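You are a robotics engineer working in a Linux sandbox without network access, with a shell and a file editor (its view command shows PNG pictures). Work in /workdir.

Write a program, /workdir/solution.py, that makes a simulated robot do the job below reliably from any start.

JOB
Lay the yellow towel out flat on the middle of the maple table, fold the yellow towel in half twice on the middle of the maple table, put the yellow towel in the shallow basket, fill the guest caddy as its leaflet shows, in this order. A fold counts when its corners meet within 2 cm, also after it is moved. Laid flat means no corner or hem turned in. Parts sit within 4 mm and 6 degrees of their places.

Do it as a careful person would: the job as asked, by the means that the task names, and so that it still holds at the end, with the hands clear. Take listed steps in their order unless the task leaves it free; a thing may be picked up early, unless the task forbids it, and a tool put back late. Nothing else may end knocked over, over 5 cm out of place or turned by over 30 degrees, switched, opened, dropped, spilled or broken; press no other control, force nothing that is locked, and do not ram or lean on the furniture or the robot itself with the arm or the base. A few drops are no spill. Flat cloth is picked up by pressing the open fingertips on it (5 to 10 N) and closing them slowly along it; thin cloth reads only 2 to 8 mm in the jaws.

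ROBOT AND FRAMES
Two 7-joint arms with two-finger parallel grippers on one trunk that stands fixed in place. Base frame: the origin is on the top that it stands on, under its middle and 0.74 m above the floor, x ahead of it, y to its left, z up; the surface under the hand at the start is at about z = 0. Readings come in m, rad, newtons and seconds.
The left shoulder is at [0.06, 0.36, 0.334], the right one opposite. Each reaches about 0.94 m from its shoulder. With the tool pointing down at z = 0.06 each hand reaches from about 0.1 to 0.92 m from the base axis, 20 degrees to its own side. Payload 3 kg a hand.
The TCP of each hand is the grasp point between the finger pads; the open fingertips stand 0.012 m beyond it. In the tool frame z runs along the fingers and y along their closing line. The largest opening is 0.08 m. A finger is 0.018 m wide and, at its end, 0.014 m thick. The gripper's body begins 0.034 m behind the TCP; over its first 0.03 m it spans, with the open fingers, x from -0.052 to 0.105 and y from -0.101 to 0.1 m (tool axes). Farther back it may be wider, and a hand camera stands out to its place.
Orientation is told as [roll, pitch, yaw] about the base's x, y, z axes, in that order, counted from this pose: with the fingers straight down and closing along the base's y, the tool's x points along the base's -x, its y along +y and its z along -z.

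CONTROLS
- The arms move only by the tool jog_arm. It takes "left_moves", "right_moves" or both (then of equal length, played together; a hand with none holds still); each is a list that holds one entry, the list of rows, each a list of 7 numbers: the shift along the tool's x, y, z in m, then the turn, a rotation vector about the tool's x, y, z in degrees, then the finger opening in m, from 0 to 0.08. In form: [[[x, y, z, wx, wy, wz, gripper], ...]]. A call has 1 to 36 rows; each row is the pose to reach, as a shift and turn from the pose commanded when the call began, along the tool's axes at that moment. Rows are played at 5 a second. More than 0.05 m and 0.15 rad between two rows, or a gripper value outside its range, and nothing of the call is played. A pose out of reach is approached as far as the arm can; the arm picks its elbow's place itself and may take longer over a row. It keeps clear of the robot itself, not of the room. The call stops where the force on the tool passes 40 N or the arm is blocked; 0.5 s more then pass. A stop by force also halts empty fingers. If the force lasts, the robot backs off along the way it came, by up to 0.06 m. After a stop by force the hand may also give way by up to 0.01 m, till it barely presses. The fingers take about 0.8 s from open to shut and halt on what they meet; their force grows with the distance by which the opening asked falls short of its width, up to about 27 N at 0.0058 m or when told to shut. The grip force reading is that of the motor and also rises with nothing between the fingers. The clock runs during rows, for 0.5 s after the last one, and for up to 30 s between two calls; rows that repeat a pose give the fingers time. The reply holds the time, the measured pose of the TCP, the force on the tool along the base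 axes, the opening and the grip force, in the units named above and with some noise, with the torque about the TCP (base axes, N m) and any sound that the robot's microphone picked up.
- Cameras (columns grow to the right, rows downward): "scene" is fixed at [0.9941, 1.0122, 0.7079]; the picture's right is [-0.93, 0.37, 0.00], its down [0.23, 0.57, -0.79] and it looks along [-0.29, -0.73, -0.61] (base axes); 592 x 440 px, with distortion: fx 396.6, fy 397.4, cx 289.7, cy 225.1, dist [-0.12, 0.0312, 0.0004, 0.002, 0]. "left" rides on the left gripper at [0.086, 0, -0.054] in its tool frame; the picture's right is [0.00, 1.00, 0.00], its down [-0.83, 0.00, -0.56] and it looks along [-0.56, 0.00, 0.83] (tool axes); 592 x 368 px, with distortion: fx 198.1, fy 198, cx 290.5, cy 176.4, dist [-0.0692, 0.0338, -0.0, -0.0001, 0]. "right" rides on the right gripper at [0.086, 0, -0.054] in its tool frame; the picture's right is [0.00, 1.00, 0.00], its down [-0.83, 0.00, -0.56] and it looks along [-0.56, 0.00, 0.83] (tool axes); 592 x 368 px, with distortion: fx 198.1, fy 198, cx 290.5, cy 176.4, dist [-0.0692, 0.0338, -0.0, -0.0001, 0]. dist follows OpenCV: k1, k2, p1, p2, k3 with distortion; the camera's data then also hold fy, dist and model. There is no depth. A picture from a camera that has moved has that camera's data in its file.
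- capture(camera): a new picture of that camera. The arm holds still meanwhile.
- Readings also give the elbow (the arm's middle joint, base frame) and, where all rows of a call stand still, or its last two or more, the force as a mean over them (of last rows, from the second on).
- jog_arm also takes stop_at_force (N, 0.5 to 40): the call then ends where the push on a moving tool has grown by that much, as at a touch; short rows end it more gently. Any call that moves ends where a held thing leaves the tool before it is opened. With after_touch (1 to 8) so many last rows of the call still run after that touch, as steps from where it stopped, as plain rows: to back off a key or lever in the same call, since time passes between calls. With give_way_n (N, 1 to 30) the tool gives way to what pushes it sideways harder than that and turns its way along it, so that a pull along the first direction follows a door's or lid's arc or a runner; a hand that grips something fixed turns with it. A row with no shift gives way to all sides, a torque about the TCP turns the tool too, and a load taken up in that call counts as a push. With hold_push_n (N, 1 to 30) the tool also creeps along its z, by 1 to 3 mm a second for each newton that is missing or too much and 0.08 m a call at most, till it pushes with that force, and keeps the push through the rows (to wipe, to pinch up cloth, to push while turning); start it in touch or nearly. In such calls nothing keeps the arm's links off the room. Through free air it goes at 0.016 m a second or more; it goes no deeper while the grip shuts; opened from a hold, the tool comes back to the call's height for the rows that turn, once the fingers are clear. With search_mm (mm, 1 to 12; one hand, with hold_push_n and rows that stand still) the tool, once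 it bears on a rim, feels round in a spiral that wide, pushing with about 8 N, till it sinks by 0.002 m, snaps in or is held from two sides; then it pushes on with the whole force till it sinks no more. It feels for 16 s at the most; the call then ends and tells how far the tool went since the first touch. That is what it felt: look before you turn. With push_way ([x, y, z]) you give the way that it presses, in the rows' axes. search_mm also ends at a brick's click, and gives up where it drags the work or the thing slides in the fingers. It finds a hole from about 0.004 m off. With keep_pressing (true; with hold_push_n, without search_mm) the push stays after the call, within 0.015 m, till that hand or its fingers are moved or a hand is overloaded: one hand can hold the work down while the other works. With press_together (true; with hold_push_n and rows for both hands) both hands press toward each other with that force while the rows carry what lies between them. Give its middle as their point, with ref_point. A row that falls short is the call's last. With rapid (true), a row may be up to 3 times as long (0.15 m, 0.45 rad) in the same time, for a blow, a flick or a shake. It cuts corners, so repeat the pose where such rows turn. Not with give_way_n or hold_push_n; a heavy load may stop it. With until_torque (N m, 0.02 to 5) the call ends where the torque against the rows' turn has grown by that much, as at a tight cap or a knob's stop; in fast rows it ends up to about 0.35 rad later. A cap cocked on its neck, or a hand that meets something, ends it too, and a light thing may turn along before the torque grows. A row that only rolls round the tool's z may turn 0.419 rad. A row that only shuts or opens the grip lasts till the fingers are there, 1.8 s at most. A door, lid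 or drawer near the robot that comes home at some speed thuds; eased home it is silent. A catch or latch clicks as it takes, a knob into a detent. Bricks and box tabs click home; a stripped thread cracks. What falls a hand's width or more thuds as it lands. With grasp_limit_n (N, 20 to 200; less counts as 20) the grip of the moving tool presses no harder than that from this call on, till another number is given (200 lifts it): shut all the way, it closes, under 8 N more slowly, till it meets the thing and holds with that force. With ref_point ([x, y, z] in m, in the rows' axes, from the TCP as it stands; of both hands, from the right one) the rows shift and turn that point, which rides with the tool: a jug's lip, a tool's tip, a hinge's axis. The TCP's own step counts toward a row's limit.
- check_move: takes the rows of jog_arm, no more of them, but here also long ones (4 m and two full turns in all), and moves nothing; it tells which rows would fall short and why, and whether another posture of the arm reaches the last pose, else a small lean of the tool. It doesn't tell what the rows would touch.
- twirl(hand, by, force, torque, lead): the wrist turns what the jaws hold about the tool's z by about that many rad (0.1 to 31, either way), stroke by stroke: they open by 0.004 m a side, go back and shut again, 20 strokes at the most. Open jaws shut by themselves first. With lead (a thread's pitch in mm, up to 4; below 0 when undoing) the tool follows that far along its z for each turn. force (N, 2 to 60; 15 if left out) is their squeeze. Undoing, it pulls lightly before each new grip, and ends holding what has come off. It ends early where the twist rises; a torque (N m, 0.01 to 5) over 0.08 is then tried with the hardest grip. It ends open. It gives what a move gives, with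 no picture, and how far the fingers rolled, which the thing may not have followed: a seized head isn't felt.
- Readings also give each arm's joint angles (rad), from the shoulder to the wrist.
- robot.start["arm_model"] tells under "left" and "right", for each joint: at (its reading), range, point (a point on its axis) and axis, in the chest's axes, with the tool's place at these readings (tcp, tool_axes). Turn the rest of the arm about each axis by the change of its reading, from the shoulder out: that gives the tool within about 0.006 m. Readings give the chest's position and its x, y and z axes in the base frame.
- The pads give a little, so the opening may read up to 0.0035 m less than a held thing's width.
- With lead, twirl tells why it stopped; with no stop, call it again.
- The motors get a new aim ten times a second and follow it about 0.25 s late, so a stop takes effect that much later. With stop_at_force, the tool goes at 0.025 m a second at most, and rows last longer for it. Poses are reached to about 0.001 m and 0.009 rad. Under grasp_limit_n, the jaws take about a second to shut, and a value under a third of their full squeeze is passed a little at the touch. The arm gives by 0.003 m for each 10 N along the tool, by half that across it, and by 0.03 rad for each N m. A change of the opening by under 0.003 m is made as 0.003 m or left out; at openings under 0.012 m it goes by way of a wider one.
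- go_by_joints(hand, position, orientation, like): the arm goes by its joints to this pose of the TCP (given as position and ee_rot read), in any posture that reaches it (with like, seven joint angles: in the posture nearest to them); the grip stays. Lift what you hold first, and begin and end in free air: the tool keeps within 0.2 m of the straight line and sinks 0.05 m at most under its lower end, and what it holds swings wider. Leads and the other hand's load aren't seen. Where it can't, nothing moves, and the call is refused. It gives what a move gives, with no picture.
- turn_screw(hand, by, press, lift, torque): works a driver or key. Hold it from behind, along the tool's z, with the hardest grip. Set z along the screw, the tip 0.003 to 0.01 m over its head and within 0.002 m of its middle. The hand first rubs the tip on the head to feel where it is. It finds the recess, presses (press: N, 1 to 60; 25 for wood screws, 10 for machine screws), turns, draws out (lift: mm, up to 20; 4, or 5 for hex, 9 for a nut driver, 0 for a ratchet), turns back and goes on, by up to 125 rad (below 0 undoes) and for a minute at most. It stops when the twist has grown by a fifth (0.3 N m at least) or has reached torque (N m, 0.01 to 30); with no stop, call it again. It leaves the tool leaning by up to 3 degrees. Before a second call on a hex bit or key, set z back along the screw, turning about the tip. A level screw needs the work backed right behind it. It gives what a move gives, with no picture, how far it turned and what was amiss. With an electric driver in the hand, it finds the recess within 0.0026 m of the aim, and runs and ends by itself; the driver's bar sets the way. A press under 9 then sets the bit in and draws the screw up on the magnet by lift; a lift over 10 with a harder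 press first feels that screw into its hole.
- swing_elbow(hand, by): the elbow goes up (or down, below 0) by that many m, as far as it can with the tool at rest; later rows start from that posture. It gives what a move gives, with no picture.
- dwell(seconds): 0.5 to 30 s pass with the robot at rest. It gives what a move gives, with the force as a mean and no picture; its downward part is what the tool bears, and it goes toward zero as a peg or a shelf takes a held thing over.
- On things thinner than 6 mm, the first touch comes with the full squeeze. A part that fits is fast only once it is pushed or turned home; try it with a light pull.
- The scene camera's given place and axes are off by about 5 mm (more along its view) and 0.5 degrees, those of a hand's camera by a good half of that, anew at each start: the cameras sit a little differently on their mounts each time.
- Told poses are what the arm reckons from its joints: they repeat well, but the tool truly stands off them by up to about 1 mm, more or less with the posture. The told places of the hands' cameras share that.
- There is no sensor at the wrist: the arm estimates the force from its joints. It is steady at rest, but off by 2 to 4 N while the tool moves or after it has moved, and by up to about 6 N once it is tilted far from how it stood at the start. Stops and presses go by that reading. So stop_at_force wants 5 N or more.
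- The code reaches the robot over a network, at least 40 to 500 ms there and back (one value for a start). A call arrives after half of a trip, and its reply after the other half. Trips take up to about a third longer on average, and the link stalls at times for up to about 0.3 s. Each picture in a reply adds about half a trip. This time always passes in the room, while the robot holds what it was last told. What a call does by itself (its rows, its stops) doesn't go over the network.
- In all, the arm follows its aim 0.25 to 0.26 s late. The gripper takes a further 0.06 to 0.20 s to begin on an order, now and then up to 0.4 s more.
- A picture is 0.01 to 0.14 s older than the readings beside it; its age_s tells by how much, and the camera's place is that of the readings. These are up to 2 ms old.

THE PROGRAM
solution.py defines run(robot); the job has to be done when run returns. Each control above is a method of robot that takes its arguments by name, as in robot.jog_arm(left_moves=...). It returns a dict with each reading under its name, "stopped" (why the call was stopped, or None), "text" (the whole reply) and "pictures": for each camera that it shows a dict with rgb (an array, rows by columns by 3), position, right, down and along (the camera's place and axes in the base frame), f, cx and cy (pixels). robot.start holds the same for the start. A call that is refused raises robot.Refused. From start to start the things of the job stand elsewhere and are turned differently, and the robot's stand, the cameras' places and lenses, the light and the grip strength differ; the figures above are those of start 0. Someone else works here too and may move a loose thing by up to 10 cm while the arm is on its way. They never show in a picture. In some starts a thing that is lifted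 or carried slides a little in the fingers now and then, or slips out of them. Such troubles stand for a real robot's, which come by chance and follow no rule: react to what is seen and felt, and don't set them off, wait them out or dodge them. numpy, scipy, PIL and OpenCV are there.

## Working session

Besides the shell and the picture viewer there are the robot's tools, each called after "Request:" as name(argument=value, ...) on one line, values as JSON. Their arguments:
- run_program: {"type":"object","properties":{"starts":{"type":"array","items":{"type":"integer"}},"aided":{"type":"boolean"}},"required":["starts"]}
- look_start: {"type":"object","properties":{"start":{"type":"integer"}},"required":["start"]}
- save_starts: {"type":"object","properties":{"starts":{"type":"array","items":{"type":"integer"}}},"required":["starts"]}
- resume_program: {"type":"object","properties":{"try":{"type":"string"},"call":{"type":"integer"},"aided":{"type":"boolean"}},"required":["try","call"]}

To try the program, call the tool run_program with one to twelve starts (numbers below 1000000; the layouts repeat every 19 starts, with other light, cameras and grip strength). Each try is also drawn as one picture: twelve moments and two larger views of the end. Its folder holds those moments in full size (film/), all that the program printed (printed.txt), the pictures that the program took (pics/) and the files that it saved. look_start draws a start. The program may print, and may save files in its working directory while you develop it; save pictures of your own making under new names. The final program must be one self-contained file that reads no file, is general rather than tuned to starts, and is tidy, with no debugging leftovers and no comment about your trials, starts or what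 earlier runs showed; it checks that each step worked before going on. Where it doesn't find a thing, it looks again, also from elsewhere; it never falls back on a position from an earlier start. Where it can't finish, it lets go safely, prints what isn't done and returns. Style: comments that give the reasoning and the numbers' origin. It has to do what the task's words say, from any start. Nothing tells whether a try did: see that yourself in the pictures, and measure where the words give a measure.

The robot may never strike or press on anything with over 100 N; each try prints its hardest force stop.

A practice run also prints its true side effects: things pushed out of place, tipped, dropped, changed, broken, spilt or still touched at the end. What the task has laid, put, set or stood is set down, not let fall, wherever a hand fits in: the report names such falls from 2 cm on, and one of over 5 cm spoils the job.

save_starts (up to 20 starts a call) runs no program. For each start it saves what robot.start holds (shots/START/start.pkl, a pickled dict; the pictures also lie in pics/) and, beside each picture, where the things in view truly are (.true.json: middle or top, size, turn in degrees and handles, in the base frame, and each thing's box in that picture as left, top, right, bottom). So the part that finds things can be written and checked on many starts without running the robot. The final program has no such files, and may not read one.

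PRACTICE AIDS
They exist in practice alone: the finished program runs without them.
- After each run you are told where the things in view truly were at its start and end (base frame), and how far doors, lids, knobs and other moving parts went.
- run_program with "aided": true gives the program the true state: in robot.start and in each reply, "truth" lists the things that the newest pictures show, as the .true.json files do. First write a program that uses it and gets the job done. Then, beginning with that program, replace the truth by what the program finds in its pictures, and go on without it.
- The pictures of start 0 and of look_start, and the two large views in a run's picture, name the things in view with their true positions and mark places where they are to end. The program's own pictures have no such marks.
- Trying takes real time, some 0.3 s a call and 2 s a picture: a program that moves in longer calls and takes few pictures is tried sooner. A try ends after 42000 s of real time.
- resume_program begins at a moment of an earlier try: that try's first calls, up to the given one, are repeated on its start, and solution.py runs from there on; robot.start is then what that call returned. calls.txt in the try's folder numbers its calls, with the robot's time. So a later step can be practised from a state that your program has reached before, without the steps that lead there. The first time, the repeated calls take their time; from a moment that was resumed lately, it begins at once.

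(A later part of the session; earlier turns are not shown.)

Request:
run_program(starts=[700,701,702,703,704,705,706,707,708,709,710,718], aided=true)

```text
start 700: the program ran to its end; ended at 521 s after 298 calls; force stops 0; side effects: fingertip towel is still touched; picture: runs/070_start700/film.png
truly, at the start (base frame, m): yellow towel middle [0.537, 0.279, 0.022], its own corners [[0.521, 0.218, 0.003], [0.447, 0.337, 0.004], [0.51, 0.342, 0.041], [0.593, 0.185, 0.003]], 29% lying open; middle of the maple table top [0.46, 0.28, 0.0], turned 90.0 degrees; towel basket top [0.525, 0.553, 0.008], turned 65.0 degrees; bamboo guest caddy middle [0.637, -0.123, 0.008], turned -179.0 degrees; mini shampoo middle [0.408, 0.008, 0.043], turned 90.0 degrees; mini lotion middle [0.408, -0.148, 0.043], turned 90.0 degrees; mini body wash middle [0.408, -0.042, 0.043], turned 90.0 degrees; votive candle middle [0.408, -0.095, 0.025], turned 90.0 degrees; round guest dish middle [0.478, -0.006, 0.015], turned 90.0 degrees; guest cup middle [0.478, -0.136, 0.039], turned 90.0 degrees; round guest soap middle [0.48, -0.073, 0.015], turned 90.0 degrees; gray toiletry tray middle [0.445, -0.07, 0.007], turned 90.0 degrees; red t-shirt middle [0.347, -0.361, 0.036], its own corners (two of the hem, then the upper outer ends) [[0.426, -0.357, 0.005], [0.354, -0.365, 0.005], [0.298, -0.263, 0.005], [0.402, -0.438, 0.005]], the middle of its top edge [0.263, -0.338, 0.009], 20% lying open; shallow basket middle [0.525, 0.553, 0.023], turned 65.0 degrees; small wash tub middle [0.35, -0.352, 0.023], turned 90.0 degrees; guest caddy leaflet middle [0.205, 0.037, 0.133], turned 93.0 degrees
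truly, at the end (base frame, m): yellow towel middle [0.569, 0.655, 0.103], its own corners [[0.499, 0.719, 0.044], [0.51, 0.714, 0.049], [0.518, 0.725, 0.073], [0.529, 0.73, 0.104]], 14% lying open; middle of the maple table top [0.46, 0.28, 0.0], turned 90.0 degrees; towel basket top [0.523, 0.552, 0.008], turned 65.0 degrees; bamboo guest caddy middle [0.637, -0.123, 0.008], turned -179.0 degrees; mini shampoo middle [0.408, 0.008, 0.043], turned 90.0 degrees; mini lotion middle [0.408, -0.148, 0.043], turned 90.0 degrees; mini body wash middle [0.408, -0.042, 0.043], turned 90.0 degrees; votive candle middle [0.408, -0.095, 0.025], turned 90.0 degrees; round guest dish middle [0.478, -0.006, 0.015], turned 90.0 degrees; guest cup middle [0.478, -0.136, 0.039], turned 90.0 degrees; round guest soap middle [0.48, -0.073, 0.015], turned 90.0 degrees; shallow basket middle [0.523, 0.552, 0.023], turned 65.0 degrees; gray toiletry tray middle [0.445, -0.07, 0.007], turned 90.0 degrees; small towel tub middle [0.417, 0.915, 0.023], turned 87.0 degrees; red t-shirt middle [0.347, -0.361, 0.036], its own corners (two of the hem, then the upper outer ends) [[0.426, -0.357, 0.005], [0.354, -0.365, 0.005], [0.298, -0.263, 0.005], [0.402, -0.438, 0.005]], the middle of its top edge [0.263, -0.338, 0.009], 20% lying open; small wash tub middle [0.35, -0.352, 0.023], turned 90.0 degrees
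TIME UP

start 701: the program ran to its end; ended at 481 s after 230 calls; force stops 0; side effects: none; picture: runs/070_start701/film.png
truly, at the start (base frame, m): yellow towel middle [0.536, 0.177, 0.024], its own corners [[0.521, 0.118, 0.003], [0.449, 0.24, 0.003], [0.503, 0.226, 0.052], [0.592, 0.084, 0.003]], 27% lying open; middle of the maple table top [0.46, 0.18, 0.0], turned 90.0 degrees; towel basket top [0.504, 0.428, 0.008], turned 61.0 degrees; bamboo guest caddy middle [0.637, -0.166, 0.008], turned 92.0 degrees; mini shampoo middle [0.422, -0.095, 0.043], turned 88.0 degrees; mini lotion middle [0.417, -0.251, 0.043], turned 88.0 degrees; mini body wash middle [0.421, -0.145, 0.043], turned 88.0 degrees; votive candle middle [0.419, -0.198, 0.025], turned 88.0 degrees; round guest dish middle [0.492, -0.111, 0.015], turned 88.0 degrees; guest cup middle [0.487, -0.241, 0.039], turned 88.0 degrees; round guest soap middle [0.491, -0.178, 0.015], turned 88.0 degrees; shallow basket middle [0.504, 0.428, 0.023], turned 61.0 degrees; gray toiletry tray middle [0.457, -0.174, 0.007], turned 88.0 degrees; red t-shirt middle [0.347, -0.461, 0.036], its own corners (two of the hem, then the upper outer ends) [[0.426, -0.457, 0.005], [0.354, -0.465, 0.005], [0.298, -0.363, 0.005], [0.402, -0.538, 0.005]], the middle of its top edge [0.263, -0.438, 0.009], 20% lying open
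truly, at the end (base frame, m): yellow towel middle [0.509, 0.437, 0.022], its own corners [[0.457, 0.539, 0.016], [0.437, 0.532, 0.021], [0.435, 0.505, 0.011], [0.455, 0.537, 0.011]], 26% lying open; middle of the maple table top [0.46, 0.18, 0.0], turned 90.0 degrees; towel basket top [0.503, 0.428, 0.008], turned 64.0 degrees; bamboo guest caddy middle [0.637, -0.166, 0.008], turned 92.0 degrees; mini shampoo middle [0.422, -0.095, 0.043], turned 88.0 degrees; mini lotion middle [0.417, -0.251, 0.043], turned 88.0 degrees; mini body wash middle [0.421, -0.145, 0.043], turned 88.0 degrees; votive candle middle [0.419, -0.198, 0.025], turned 88.0 degrees; round guest dish middle [0.492, -0.111, 0.015], turned 88.0 degrees; guest cup middle [0.487, -0.241, 0.039], turned 88.0 degrees; round guest soap middle [0.491, -0.178, 0.015], turned 88.0 degrees; shallow basket middle [0.503, 0.428, 0.023], turned 64.0 degrees; gray toiletry tray middle [0.457, -0.174, 0.007], turned 88.0 degrees; red t-shirt middle [0.347, -0.461, 0.036], its own corners (two of the hem, then the upper outer ends) [[0.426, -0.457, 0.005], [0.354, -0.465, 0.005], [0.298, -0.363, 0.005], [0.402, -0.538, 0.005]], the middle of its top edge [0.263, -0.438, 0.009], 20% lying open; small wash tub middle [0.35, -0.452, 0.023], turned 90.0 degrees; guest caddy leaflet middle [0.226, -0.044, 0.133], turned 82.0 degrees

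start 702: the program ran to its end; ended at 523 s after 240 calls; force stops 0; side effects: towel basket was pushed out of place; fingertip towel is still touched; picture: runs/070_start702/film.png
truly, at the start (base frame, m): yellow towel middle [0.537, 0.179, 0.022], its own corners [[0.521, 0.118, 0.003], [0.447, 0.237, 0.004], [0.51, 0.242, 0.041], [0.593, 0.085, 0.003]], 29% lying open; middle of the maple table top [0.46, 0.18, 0.0], turned 90.0 degrees; towel basket top [0.511, 0.521, 0.008], turned 78.0 degrees; bamboo guest caddy middle [0.628, -0.178, 0.008], turned -102.0 degrees; mini shampoo middle [0.408, -0.092, 0.043], turned 90.0 degrees; mini lotion middle [0.408, -0.248, 0.043], turned 90.0 degrees; mini body wash middle [0.408, -0.142, 0.043], turned 90.0 degrees; votive candle middle [0.408, -0.195, 0.025], turned 90.0 degrees; round guest dish middle [0.478, -0.106, 0.015], turned 90.0 degrees; guest cup middle [0.478, -0.236, 0.039], turned 90.0 degrees; round guest soap middle [0.48, -0.173, 0.015], turned 90.0 degrees; gray toiletry tray middle [0.445, -0.17, 0.007], turned 90.0 degrees; guest caddy leaflet middle [0.194, -0.04, 0.133], turned 89.0 degrees; shallow basket middle [0.511, 0.521, 0.023], turned 78.0 degrees; red t-shirt middle [0.347, -0.461, 0.036], its own corners (two of the hem, then the upper outer ends) [[0.426, -0.457, 0.005], [0.354, -0.465, 0.005], [0.298, -0.363, 0.005], [0.402, -0.538, 0.005]], the middle of its top edge [0.263, -0.438, 0.009], 20% lying open; small wash tub middle [0.35, -0.452, 0.023], turned 90.0 degrees
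truly, at the end (base frame, m): yellow towel middle [0.496, 0.199, 0.222], its own corners [[0.511, 0.313, 0.121], [0.51, 0.032, 0.284], [0.477, 0.087, 0.1], [0.497, 0.359, 0.283]], 33% lying open; middle of the maple table top [0.46, 0.18, 0.0], turned 90.0 degrees; towel basket top [0.281, 0.508, 0.008], turned 2.0 degrees; bamboo guest caddy middle [0.628, -0.178, 0.008], turned -102.0 degrees; mini shampoo middle [0.408, -0.092, 0.043], turned 90.0 degrees; mini lotion middle [0.408, -0.248, 0.043], turned 90.0 degrees; mini body wash middle [0.408, -0.142, 0.043], turned 90.0 degrees; votive candle middle [0.408, -0.195, 0.025], turned 90.0 degrees; round guest dish middle [0.478, -0.106, 0.015], turned 90.0 degrees; guest cup middle [0.478, -0.236, 0.039], turned 90.0 degrees; round guest soap middle [0.48, -0.173, 0.015], turned 90.0 degrees; gray toiletry tray middle [0.445, -0.17, 0.007], turned 90.0 degrees; guest caddy leaflet middle [0.194, -0.04, 0.133], turned 89.0 degrees; shallow basket middle [0.281, 0.508, 0.023], turned 2.0 degrees
Trouble: a pinch came up empty.
Trouble: a pinch came up empty.
Trouble: stopped in row 3 (left hand): the held thing left the tool; the commanded pose is now the measured one.
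Trouble: a pinch came up empty.
TIME UP

start 703: the program ran to its end; ended at 520 s after 249 calls; force stops 0; side effects: towel basket was pushed out of place; fingertip towel is still touched; picture: runs/070_start703/film.png
truly, at the start (base frame, m): yellow towel middle [0.537, 0.179, 0.022], its own corners [[0.521, 0.118, 0.003], [0.447, 0.237, 0.004], [0.51, 0.242, 0.041], [0.593, 0.085, 0.003]], 29% lying open; middle of the maple table top [0.46, 0.18, 0.0], turned 90.0 degrees; towel basket top [0.507, 0.483, 0.008], turned 110.0 degrees; bamboo guest caddy middle [0.648, -0.106, 0.008], turned -94.0 degrees; mini shampoo middle [0.406, -0.099, 0.043], turned 91.0 degrees; mini lotion middle [0.408, -0.255, 0.043], turned 91.0 degrees; mini body wash middle [0.406, -0.149, 0.043], turned 91.0 degrees; votive candle middle [0.407, -0.202, 0.025], turned 91.0 degrees; round guest dish middle [0.476, -0.112, 0.015], turned 91.0 degrees; guest cup middle [0.478, -0.242, 0.039], turned 91.0 degrees; round guest soap middle [0.479, -0.179, 0.015], turned 91.0 degrees; gray toiletry tray middle [0.444, -0.177, 0.007], turned 91.0 degrees; shallow basket middle [0.507, 0.483, 0.023], turned 110.0 degrees
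truly, at the end (base frame, m): yellow towel middle [0.607, 0.246, 0.039], its own corners [[0.717, 0.035, 0.003], [0.745, 0.446, 0.003], [0.517, 0.425, 0.082], [0.491, 0.082, 0.081]], 81% lying open; middle of the maple table top [0.46, 0.18, 0.0], turned 90.0 degrees; bamboo guest caddy middle [0.648, -0.106, 0.008], turned -94.0 degrees; mini shampoo middle [0.406, -0.099, 0.043], turned 91.0 degrees; mini lotion middle [0.408, -0.255, 0.043], turned 91.0 degrees; mini body wash middle [0.406, -0.149, 0.043], turned 91.0 degrees; votive candle middle [0.407, -0.202, 0.025], turned 91.0 degrees; round guest dish middle [0.476, -0.112, 0.015], turned 91.0 degrees; guest cup middle [0.478, -0.242, 0.039], turned 91.0 degrees; round guest soap middle [0.479, -0.179, 0.015], turned 91.0 degrees; shallow basket middle [0.281, 0.513, 0.023], turned 179.0 degrees; gray toiletry tray middle [0.444, -0.177, 0.007], turned 91.0 degrees; guest caddy leaflet middle [0.193, -0.07, 0.133], turned 99.0 degrees; small towel tub middle [0.31, 0.793, 0.023], turned 101.0 degrees
Trouble: a pinch came up empty.
TIME UP

start 704: the program ran to its end; ended at 525 s after 231 calls; force stops 0; side effects: towel basket was pushed out of place; fingertip towel is still touched; picture: runs/070_start704/film.png
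truly, at the start (base frame, m): yellow towel middle [0.537, 0.279, 0.022], its own corners [[0.521, 0.218, 0.003], [0.447, 0.337, 0.004], [0.51, 0.342, 0.041], [0.593, 0.185, 0.003]], 29% lying open; middle of the maple table top [0.46, 0.28, 0.0], turned 90.0 degrees; towel basket top [0.512, 0.521, 0.008], turned 81.0 degrees; bamboo guest caddy middle [0.651, 0.011, 0.008], turned 82.0 degrees; mini shampoo middle [0.433, -0.015, 0.043], turned 78.0 degrees; mini lotion middle [0.401, -0.168, 0.043], turned 78.0 degrees; mini body wash middle [0.423, -0.064, 0.043], turned 78.0 degrees; votive candle middle [0.412, -0.116, 0.025], turned 78.0 degrees; round guest dish middle [0.498, -0.043, 0.015], turned 78.0 degrees; guest cup middle [0.472, -0.17, 0.039], turned 78.0 degrees; round guest soap middle [0.487, -0.109, 0.015], turned 78.0 degrees; shallow basket middle [0.512, 0.521, 0.023], turned 81.0 degrees; gray toiletry tray middle [0.453, -0.099, 0.007], turned 78.0 degrees; guest caddy leaflet middle [0.201, 0.006, 0.133], turned 78.0 degrees
truly, at the end (base frame, m): yellow towel middle [0.597, 0.293, 0.006], its own corners [[0.609, 0.537, 0.003], [0.465, 0.167, 0.022], [0.672, 0.055, 0.005], [0.483, 0.397, 0.01]], 60% lying open; middle of the maple table top [0.46, 0.28, 0.0], turned 90.0 degrees; towel basket top [0.22, 0.61, 0.008], turned 2.0 degrees; bamboo guest caddy middle [0.651, -0.056, 0.008], turned 83.0 degrees; mini shampoo middle [0.433, -0.015, 0.043], turned 78.0 degrees; mini lotion middle [0.401, -0.168, 0.043], turned 78.0 degrees; mini body wash middle [0.423, -0.064, 0.043], turned 78.0 degrees; votive candle middle [0.412, -0.116, 0.025], turned 78.0 degrees; round guest dish middle [0.498, -0.043, 0.015], turned 78.0 degrees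; guest cup middle [0.472, -0.17, 0.039], turned 78.0 degrees; round guest soap middle [0.487, -0.109, 0.015], turned 78.0 degrees; gray toiletry tray middle [0.453, -0.099, 0.007], turned 78.0 degrees; guest caddy leaflet middle [0.201, 0.006, 0.133], turned 78.0 degrees; red t-shirt middle [0.347, -0.361, 0.036], its own corners (two of the hem, then the upper outer ends) [[0.426, -0.357, 0.005], [0.354, -0.365, 0.005], [0.298, -0.263, 0.005], [0.402, -0.438, 0.005]], the middle of its top edge [0.263, -0.338, 0.009], 20% lying open; small wash tub middle [0.35, -0.352, 0.023], turned 90.0 degrees
Trouble: a pinch came up empty.
Trouble: the towel's corners do not meet.
Trouble: the towel's corners do not meet.
Trouble: the towel's corners do not meet.
Trouble: the towel's corners do not meet.
Trouble: stopped in row 3 (left hand): the held thing left the tool; the commanded pose is now the measured one.
TIME UP

start 705: the program ran to its end; ended at 522 s after 238 calls; force stops 0; side effects: fingertip towel is still touched; picture: runs/070_start705/film.png
truly, at the start (base frame, m): yellow towel middle [0.537, 0.279, 0.022], its own corners [[0.521, 0.218, 0.003], [0.447, 0.337, 0.004], [0.51, 0.342, 0.041], [0.593, 0.185, 0.003]], 29% lying open; middle of the maple table top [0.46, 0.28, 0.0], turned 90.0 degrees; towel basket top [0.494, 0.623, 0.008], turned 108.0 degrees; bamboo guest caddy middle [0.632, -0.13, 0.008], turned -99.0 degrees; mini shampoo middle [0.415, 0.006, 0.043], turned 90.0 degrees; mini lotion middle [0.415, -0.15, 0.043], turned 90.0 degrees; mini body wash middle [0.415, -0.044, 0.043], turned 90.0 degrees; votive candle middle [0.415, -0.097, 0.025], turned 90.0 degrees; round guest dish middle [0.485, -0.008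, 0.015], turned 90.0 degrees; guest cup middle [0.485, -0.138, 0.039], turned 90.0 degrees; round guest soap middle [0.487, -0.075, 0.015], turned 90.0 degrees; gray toiletry tray middle [0.452, -0.072, 0.007], turned 90.0 degrees; shallow basket middle [0.494, 0.623, 0.023], turned 108.0 degrees; red t-shirt middle [0.347, -0.361, 0.036], its own corners (two of the hem, then the upper outer ends) [[0.426, -0.357, 0.005], [0.354, -0.365, 0.005], [0.298, -0.263, 0.005], [0.402, -0.438, 0.005]], the middle of its top edge [0.263, -0.338, 0.009], 20% lying open; guest caddy leaflet middle [0.216, 0.035, 0.133], turned 98.0 degrees; small wash tub middle [0.35, -0.352, 0.023], turned 90.0 degrees
truly, at the end (base frame, m): yellow towel middle [0.543, 0.242, 0.122], its own corners [[0.541, 0.328, 0.061], [0.568, 0.319, 0.047], [0.581, 0.323, 0.062], [0.587, 0.33, 0.083]], 15% lying open; middle of the maple table top [0.46, 0.28, 0.0], turned 90.0 degrees; towel basket top [0.488, 0.62, 0.008], turned 106.0 degrees; bamboo guest caddy middle [0.632, -0.13, 0.008], turned -99.0 degrees; mini shampoo middle [0.415, 0.006, 0.043], turned 90.0 degrees; mini lotion middle [0.415, -0.15, 0.043], turned 90.0 degrees; mini body wash middle [0.415, -0.044, 0.043], turned 90.0 degrees; votive candle middle [0.415, -0.097, 0.025], turned 90.0 degrees; round guest dish middle [0.485, -0.008, 0.015], turned 90.0 degrees; guest cup middle [0.485, -0.138, 0.039], turned 90.0 degrees; round guest soap middle [0.487, -0.075, 0.015], turned 90.0 degrees; red t-shirt middle [0.347, -0.361, 0.036], its own corners (two of the hem, then the upper outer ends) [[0.426, -0.357, 0.005], [0.354, -0.365, 0.005], [0.298, -0.263, 0.005], [0.402, -0.438, 0.005]], the middle of its top edge [0.263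, -0.338, 0.009], 20% lying open; gray toiletry tray middle [0.452, -0.072, 0.007], turned 90.0 degrees; small wash tub middle [0.35, -0.352, 0.023], turned 90.0 degrees; guest caddy leaflet middle [0.216, 0.035, 0.133], turned 98.0 degrees; shallow basket middle [0.488, 0.62, 0.023], turned 106.0 degrees
Trouble: a pinch came up empty.
Trouble: stopped in row 3 (right hand): the held thing left the tool; the commanded pose is now the measured one.
Trouble: a layer of the towel was left behind.
TIME UP

start 706: the program ran to its end; ended at 522 s after 241 calls; force stops 0; side effects: none; picture: runs/070_start706/film.png
truly, at the start (base frame, m): yellow towel middle [0.537, 0.179, 0.022], its own corners [[0.521, 0.118, 0.003], [0.447, 0.237, 0.004], [0.51, 0.242, 0.041], [0.593, 0.085, 0.003]], 29% lying open; middle of the maple table top [0.46, 0.18, 0.0], turned 90.0 degrees; towel basket top [0.534, 0.545, 0.008], turned 103.0 degrees; bamboo guest caddy middle [0.636, -0.131, 0.008], turned -83.0 degrees; mini shampoo middle [0.419, -0.094, 0.043], turned 93.0 degrees; mini lotion middle [0.427, -0.25, 0.043], turned 93.0 degrees; mini body wash middle [0.422, -0.144, 0.043], turned 93.0 degrees; votive candle middle [0.425, -0.197, 0.025], turned 93.0 degrees; round guest dish middle [0.49, -0.105, 0.015], turned 93.0 degrees; guest cup middle [0.497, -0.235, 0.039], turned 93.0 degrees; round guest soap middle [0.495, -0.172, 0.015], turned 93.0 degrees; gray toiletry tray middle [0.46, -0.17, 0.007], turned 93.0 degrees; shallow basket middle [0.534, 0.545, 0.023], turned 103.0 degrees; guest caddy leaflet middle [0.198, -0.076, 0.133], turned 98.0 degrees; red t-shirt middle [0.347, -0.461, 0.036], its own corners (two of the hem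, then the upper outer ends) [[0.426, -0.457, 0.005], [0.354, -0.465, 0.005], [0.298, -0.363, 0.005], [0.402, -0.538, 0.005]], the middle of its top edge [0.263, -0.438, 0.009], 20% lying open; small wash tub middle [0.35, -0.452, 0.023], turned 90.0 degrees
truly, at the end (base frame, m): yellow towel middle [0.52, 0.555, 0.023], its own corners [[0.413, 0.592, 0.011], [0.415, 0.597, 0.017], [0.415, 0.583, 0.023], [0.416, 0.579, 0.029]], 24% lying open; middle of the maple table top [0.46, 0.18, 0.0], turned 90.0 degrees; towel basket top [0.531, 0.546, 0.008], turned 101.0 degrees; bamboo guest caddy middle [0.636, -0.131, 0.008], turned -83.0 degrees; mini shampoo middle [0.419, -0.094, 0.043], turned 93.0 degrees; mini lotion middle [0.427, -0.25, 0.043], turned 93.0 degrees; mini body wash middle [0.422, -0.144, 0.043], turned 93.0 degrees; votive candle middle [0.425, -0.197, 0.025], turned 93.0 degrees; round guest dish middle [0.49, -0.105, 0.015], turned 93.0 degrees; guest cup middle [0.497, -0.235, 0.039], turned 93.0 degrees; round guest soap middle [0.495, -0.172, 0.015], turned 93.0 degrees; shallow basket middle [0.531, 0.546, 0.023], turned 101.0 degrees; gray toiletry tray middle [0.46, -0.17, 0.007], turned 93.0 degrees; red t-shirt middle [0.347, -0.461, 0.036], its own corners (two of the hem, then the upper outer ends) [[0.426, -0.457, 0.005], [0.354, -0.465, 0.005], [0.298, -0.363, 0.005], [0.402, -0.538, 0.005]], the middle of its top edge [0.263, -0.438, 0.009], 20% lying open; small wash tub middle [0.35, -0.452, 0.023], turned 90.0 degrees; guest caddy leaflet middle [0.198, -0.076, 0.133], turned 98.0 degrees
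Trouble: a pinch came up empty.
TIME UP

start 707: the program ran to its end; ended at 522 s after 251 calls; force stops 0; side effects: towel basket was pushed out of place; fingertip towel is still touched; picture: runs/070_start707/film.png
truly, at the start (base frame, m): yellow towel middle [0.537, 0.229, 0.022], its own corners [[0.521, 0.168, 0.003], [0.447, 0.287, 0.004], [0.51, 0.292, 0.041], [0.593, 0.135, 0.003]], 29% lying open; middle of the maple table top [0.46, 0.23, 0.0], turned 90.0 degrees; towel basket top [0.522, 0.573, 0.008], turned 80.0 degrees; bamboo guest caddy middle [0.633, -0.095, 0.008], turned 95.0 degrees; mini shampoo middle [0.404, -0.067, 0.043], turned 96.0 degrees; mini lotion middle [0.421, -0.222, 0.043], turned 96.0 degrees; mini body wash middle [0.41, -0.117, 0.043], turned 96.0 degrees; votive candle middle [0.415, -0.169, 0.025], turned 96.0 degrees; round guest dish middle [0.475, -0.073, 0.015], turned 96.0 degrees; guest cup middle [0.49, -0.202, 0.039], turned 96.0 degrees; round guest soap middle [0.485, -0.14, 0.015], turned 96.0 degrees; gray toiletry tray middle [0.45, -0.14, 0.007], turned 96.0 degrees; shallow basket middle [0.522, 0.573, 0.023], turned 80.0 degrees; guest caddy leaflet middle [0.217, -0.022, 0.133], turned 92.0 degrees; red t-shirt middle [0.347, -0.411, 0.036], its own corners (two of the hem, then the upper outer ends) [[0.426, -0.407, 0.005], [0.354, -0.415, 0.005], [0.298, -0.313, 0.005], [0.402, -0.488, 0.005]], the middle of its top edge [0.263, -0.388, 0.009], 20% lying open
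truly, at the end (base frame, m): yellow towel middle [0.762, 0.245, 0.179], its own corners [[0.718, 0.424, 0.304], [0.762, 0.087, 0.279], [0.779, 0.033, 0.095], [0.727, 0.429, 0.031]], 19% lying open; middle of the maple table top [0.46, 0.23, 0.0], turned 90.0 degrees; towel basket top [0.271, 0.57, 0.008], turned 179.0 degrees; bamboo guest caddy middle [0.633, -0.095, 0.008], turned 95.0 degrees; mini shampoo middle [0.404, -0.067, 0.043], turned 96.0 degrees; mini lotion middle [0.421, -0.222, 0.043], turned 96.0 degrees; mini body wash middle [0.41, -0.117, 0.043], turned 96.0 degrees; votive candle middle [0.415, -0.169, 0.025], turned 96.0 degrees; round guest dish middle [0.475, -0.073, 0.015], turned 96.0 degrees; guest cup middle [0.49, -0.202, 0.039], turned 96.0 degrees; round guest soap middle [0.485, -0.14, 0.015], turned 96.0 degrees
Trouble: the towel's corners do not meet.
Trouble: the towel's corners do not meet.
Trouble: the towel's corners do not meet.
Trouble: the towel's corners do not meet.
Trouble: a pinch came up empty.
Trouble: a pinch came up empty.
TIME UP

start 708: the program ran to its end; ended at 522 s after 280 calls; force stops 0; side effects: fingertip towel is still touched; picture: runs/070_start708/film.png
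truly, at the start (base frame, m): yellow towel middle [0.537, 0.329, 0.022], its own corners [[0.521, 0.268, 0.003], [0.447, 0.387, 0.004], [0.51, 0.392, 0.041], [0.593, 0.235, 0.003]], 29% lying open; middle of the maple table top [0.46, 0.33, 0.0], turned 90.0 degrees; towel basket top [0.484, 0.58, 0.008], turned 95.0 degrees; bamboo guest caddy middle [0.635, 0.047, 0.008], turned -103.0 degrees; mini shampoo middle [0.402, 0.048, 0.043], turned 95.0 degrees; mini lotion middle [0.414, -0.107, 0.043], turned 95.0 degrees; mini body wash middle [0.406, -0.002, 0.043], turned 95.0 degrees; votive candle middle [0.41, -0.055, 0.025], turned 95.0 degrees; round guest dish middle [0.473, 0.04, 0.015], turned 95.0 degrees; guest cup middle [0.483, -0.09, 0.039], turned 95.0 degrees; round guest soap middle [0.48, -0.027, 0.015], turned 95.0 degrees; shallow basket middle [0.484, 0.58, 0.023], turned 95.0 degrees; gray toiletry tray middle [0.445, -0.027, 0.007], turned 95.0 degrees
truly, at the end (base frame, m): yellow towel middle [0.461, 0.691, 0.111], its own corners [[0.374, 0.714, 0.094], [0.385, 0.718, 0.07], [0.379, 0.709, 0.062], [0.381, 0.703, 0.039]], 13% lying open; middle of the maple table top [0.46, 0.33, 0.0], turned 90.0 degrees; towel basket top [0.476, 0.579, 0.008], turned 94.0 degrees; bamboo guest caddy middle [0.634, -0.06, 0.008], turned -102.0 degrees; mini shampoo middle [0.402, 0.048, 0.043], turned 95.0 degrees; mini lotion middle [0.414, -0.107, 0.043], turned 95.0 degrees; mini body wash middle [0.406, -0.002, 0.043], turned 95.0 degrees; votive candle middle [0.41, -0.055, 0.025], turned 95.0 degrees; round guest dish middle [0.473, 0.04, 0.015], turned 95.0 degrees; guest cup middle [0.483, -0.09, 0.039], turned 95.0 degrees; round guest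 soap middle [0.48, -0.027, 0.015], turned 95.0 degrees; shallow basket middle [0.476, 0.579, 0.023], turned 94.0 degrees; small towel tub middle [0.264, 0.883, 0.023], turned 99.0 degrees; gray toiletry tray middle [0.445, -0.027, 0.007], turned 95.0 degrees; red t-shirt middle [0.347, -0.311, 0.036], its own corners (two of the hem, then the upper outer ends) [[0.426, -0.307, 0.005], [0.354, -0.315, 0.005], [0.298, -0.213, 0.005], [0.402, -0.388, 0.005]], the middle of its top edge [0.263, -0.288, 0.009], 20% lying open; small wash tub middle [0.35, -0.302, 0.023], turned 90.0 degrees
TIME UP

start 709: the program ran to its end; ended at 521 s after 251 calls; force stops 0; side effects: none; picture: runs/070_start709/film.png
truly, at the start (base frame, m): yellow towel middle [0.537, 0.079, 0.022], its own corners [[0.521, 0.018, 0.003], [0.447, 0.137, 0.004], [0.51, 0.142, 0.041], [0.593, -0.015, 0.003]], 29% lying open; middle of the maple table top [0.46, 0.08, 0.0], turned 90.0 degrees; towel basket top [0.529, 0.389, 0.008], turned 107.0 degrees; bamboo guest caddy middle [0.64, -0.317, 0.008], turned -95.0 degrees; mini shampoo middle [0.408, -0.192, 0.043], turned 90.0 degrees; mini lotion middle [0.408, -0.348, 0.043], turned 90.0 degrees; mini body wash middle [0.408, -0.242, 0.043], turned 90.0 degrees; votive candle middle [0.408, -0.295, 0.025], turned 90.0 degrees; round guest dish middle [0.478, -0.206, 0.015], turned 90.0 degrees; guest cup middle [0.478, -0.336, 0.039], turned 90.0 degrees; round guest soap middle [0.48, -0.273, 0.015], turned 90.0 degrees; gray toiletry tray middle [0.445, -0.27, 0.007], turned 90.0 degrees; shallow basket middle [0.529, 0.389, 0.023], turned 107.0 degrees; guest caddy leaflet middle [0.247, -0.148, 0.133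], turned 87.0 degrees; red t-shirt middle [0.347, -0.561, 0.036], its own corners (two of the hem, then the upper outer ends) [[0.426, -0.557, 0.005], [0.354, -0.565, 0.005], [0.298, -0.463, 0.005], [0.402, -0.638, 0.005]], the middle of its top edge [0.263, -0.538, 0.009], 20% lying open; small wash tub middle [0.35, -0.552, 0.023], turned 90.0 degrees
truly, at the end (base frame, m): yellow towel middle [0.513, 0.395, 0.02], its own corners [[0.398, 0.398, 0.011], [0.4, 0.407, 0.013], [0.396, 0.404, 0.019], [0.406, 0.412, 0.032]], 26% lying open; middle of the maple table top [0.46, 0.08, 0.0], turned 90.0 degrees; towel basket top [0.521, 0.382, 0.008], turned 113.0 degrees; bamboo guest caddy middle [0.64, -0.317, 0.008], turned -95.0 degrees; mini shampoo middle [0.408, -0.192, 0.043], turned 90.0 degrees; mini lotion middle [0.408, -0.348, 0.043], turned 90.0 degrees; mini body wash middle [0.408, -0.242, 0.043], turned 90.0 degrees; votive candle middle [0.408, -0.295, 0.025], turned 90.0 degrees; round guest dish middle [0.478, -0.206, 0.015], turned 90.0 degrees; guest cup middle [0.478, -0.336, 0.039], turned 90.0 degrees; round guest soap middle [0.48, -0.273, 0.015], turned 90.0 degrees; shallow basket middle [0.521, 0.382, 0.023], turned 113.0 degrees; gray toiletry tray middle [0.445, -0.27, 0.007], turned 90.0 degrees; red t-shirt middle [0.347, -0.561, 0.036], its own corners (two of the hem, then the upper outer ends) [[0.426, -0.557, 0.005], [0.354, -0.565, 0.005], [0.298, -0.463, 0.005], [0.402, -0.638, 0.005]], the middle of its top edge [0.263, -0.538, 0.009], 20% lying open; small wash tub middle [0.35, -0.552, 0.023], turned 90.0 degrees; small towel tub middle [0.281, 0.68, 0.023], turned 91.0 degrees
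TIME UP

start 710: the program ran to its end; ended at 522 s after 260 calls; force stops 0; side effects: towel basket was pushed out of place; picture: runs/070_start710/film.png
truly, at the start (base frame, m): yellow towel middle [0.537, 0.179, 0.022], its own corners [[0.521, 0.118, 0.003], [0.447, 0.237, 0.004], [0.51, 0.242, 0.041], [0.593, 0.085, 0.003]], 29% lying open; middle of the maple table top [0.46, 0.18, 0.0], turned 90.0 degrees; towel basket top [0.478, 0.44, 0.008], turned 95.0 degrees; bamboo guest caddy middle [0.606, -0.073, 0.008], turned 88.0 degrees; mini shampoo middle [0.408, -0.092, 0.043], turned 90.0 degrees; mini lotion middle [0.408, -0.248, 0.043], turned 90.0 degrees; mini body wash middle [0.408, -0.142, 0.043], turned 90.0 degrees; votive candle middle [0.408, -0.195, 0.025], turned 90.0 degrees; round guest dish middle [0.478, -0.106, 0.015], turned 90.0 degrees; guest cup middle [0.478, -0.236, 0.039], turned 90.0 degrees; round guest soap middle [0.48, -0.173, 0.015], turned 90.0 degrees; gray toiletry tray middle [0.445, -0.17, 0.007], turned 90.0 degrees; shallow basket middle [0.478, 0.44, 0.023], turned 95.0 degrees
truly, at the end (base frame, m): yellow towel middle [0.554, 0.339, 0.012], its own corners [[0.632, 0.206, 0.003], [0.578, 0.513, 0.003], [0.598, 0.493, 0.003], [0.543, 0.11, 0.003]], 46% lying open; middle of the maple table top [0.46, 0.18, 0.0], turned 90.0 degrees; towel basket top [0.28, 0.452, 0.008], turned 2.0 degrees; bamboo guest caddy middle [0.606, -0.073, 0.008], turned 88.0 degrees; mini shampoo middle [0.408, -0.092, 0.043], turned 90.0 degrees; mini lotion middle [0.408, -0.248, 0.043], turned 90.0 degrees; mini body wash middle [0.408, -0.142, 0.043], turned 90.0 degrees; votive candle middle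 [0.408, -0.195, 0.025], turned 90.0 degrees; round guest dish middle [0.478, -0.106, 0.015], turned 90.0 degrees; guest cup middle [0.478, -0.236, 0.039], turned 90.0 degrees; round guest soap middle [0.48, -0.173, 0.015], turned 90.0 degrees; gray toiletry tray middle [0.445, -0.17, 0.007], turned 90.0 degrees; guest caddy leaflet middle [0.207, -0.089, 0.133], turned 90.0 degrees; shallow basket middle [0.28, 0.452, 0.023], turned 2.0 degrees; red t-shirt middle [0.347, -0.461, 0.036], its own corners (two of the hem, then the upper outer ends) [[0.426, -0.457, 0.005], [0.354, -0.465, 0.005], [0.298, -0.363, 0.005], [0.402, -0.538, 0.005]], the middle of its top edge [0.263, -0.438, 0.009], 20% lying open; small wash tub middle [0.35, -0.452, 0.023], turned 90.0 degrees
Trouble: the towel does not hang from the hand.
Trouble: a pinch came up empty.
Trouble: the towel's corners do not meet.
Trouble: the towel's corners do not meet.
Trouble: the towel's corners do not meet.
Trouble: the towel's corners do not meet.
Trouble: stopped in row 5 (right hand): the held thing left the tool; the commanded pose is now the measured one.
TIME UP

start 718: the program ran to its end; ended at 521 s after 338 calls; force stops 0; side effects: none; picture: runs/070_start718/film.png
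truly, at the start (base frame, m): yellow towel middle [0.537, -0.121, 0.022], its own corners [[0.521, -0.182, 0.003], [0.447, -0.063, 0.004], [0.51, -0.058, 0.041], [0.593, -0.215, 0.003]], 29% lying open; middle of the maple table top [0.46, -0.12, 0.0], turned 90.0 degrees; towel basket top [0.512, 0.164, 0.008], turned 80.0 degrees; bamboo guest caddy middle [0.65, -0.441, 0.008], turned 85.0 degrees; mini shampoo middle [0.408, -0.402, 0.043], turned 99.0 degrees; mini lotion middle [0.431, -0.556, 0.043], turned 99.0 degrees; mini body wash middle [0.415, -0.451, 0.043], turned 99.0 degrees; votive candle middle [0.423, -0.504, 0.025], turned 99.0 degrees; round guest dish middle [0.479, -0.405, 0.015], turned 99.0 degrees; guest cup middle [0.499, -0.534, 0.039], turned 99.0 degrees; round guest soap middle [0.491, -0.471, 0.015], turned 99.0 degrees; guest caddy leaflet middle [0.235, -0.405, 0.133], turned 89.0 degrees; gray toiletry tray middle [0.456, -0.473, 0.007], turned 99.0 degrees; shallow basket middle [0.512, 0.164, 0.023], turned 80.0 degrees; red t-shirt middle [0.347, -0.761, 0.036], its own corners (two of the hem, then the upper outer ends) [[0.426, -0.757, 0.005], [0.354, -0.765, 0.005], [0.298, -0.663, 0.005], [0.402, -0.838, 0.005]], the middle of its top edge [0.263, -0.738, 0.009], 20% lying open; small wash tub middle [0.35, -0.752, 0.023], turned 90.0 degrees
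truly, at the end (base frame, m): yellow towel middle [0.508, 0.176, 0.024], its own corners [[0.619, 0.208, 0.018], [0.613, 0.219, 0.011], [0.616, 0.175, 0.029], [0.614, 0.212, 0.023]], 24% lying open; middle of the maple table top [0.46, -0.12, 0.0], turned 90.0 degrees; towel basket top [0.506, 0.166, 0.008], turned 82.0 degrees; bamboo guest caddy middle [0.65, -0.441, 0.008], turned 85.0 degrees; mini shampoo middle [0.408, -0.402, 0.043], turned 99.0 degrees; mini lotion middle [0.431, -0.556, 0.043], turned 99.0 degrees; mini body wash middle [0.415, -0.451, 0.043], turned 99.0 degrees; votive candle middle [0.423, -0.504, 0.025], turned 99.0 degrees; round guest dish middle [0.479, -0.405, 0.015], turned 99.0 degrees; guest cup middle [0.499, -0.534, 0.039], turned 99.0 degrees; round guest soap middle [0.491, -0.471, 0.015], turned 99.0 degrees; shallow basket middle [0.506, 0.166, 0.023], turned 82.0 degrees; gray toiletry tray middle [0.456, -0.473, 0.007], turned 99.0 degrees; guest caddy leaflet middle [0.235, -0.405, 0.133], turned 89.0 degrees; red t-shirt middle [0.347, -0.761, 0.036], its own corners (two of the hem, then the upper outer ends) [[0.426, -0.757, 0.005], [0.354, -0.765, 0.005], [0.298, -0.663, 0.005], [0.402, -0.838, 0.005]], the middle of its top edge [0.263, -0.738, 0.009], 20% lying open; small wash tub middle [0.35, -0.752, 0.023], turned 90.0 degrees
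Trouble: the towel's corners do not meet.
Trouble: the towel's corners do not meet.
TIME UP
```

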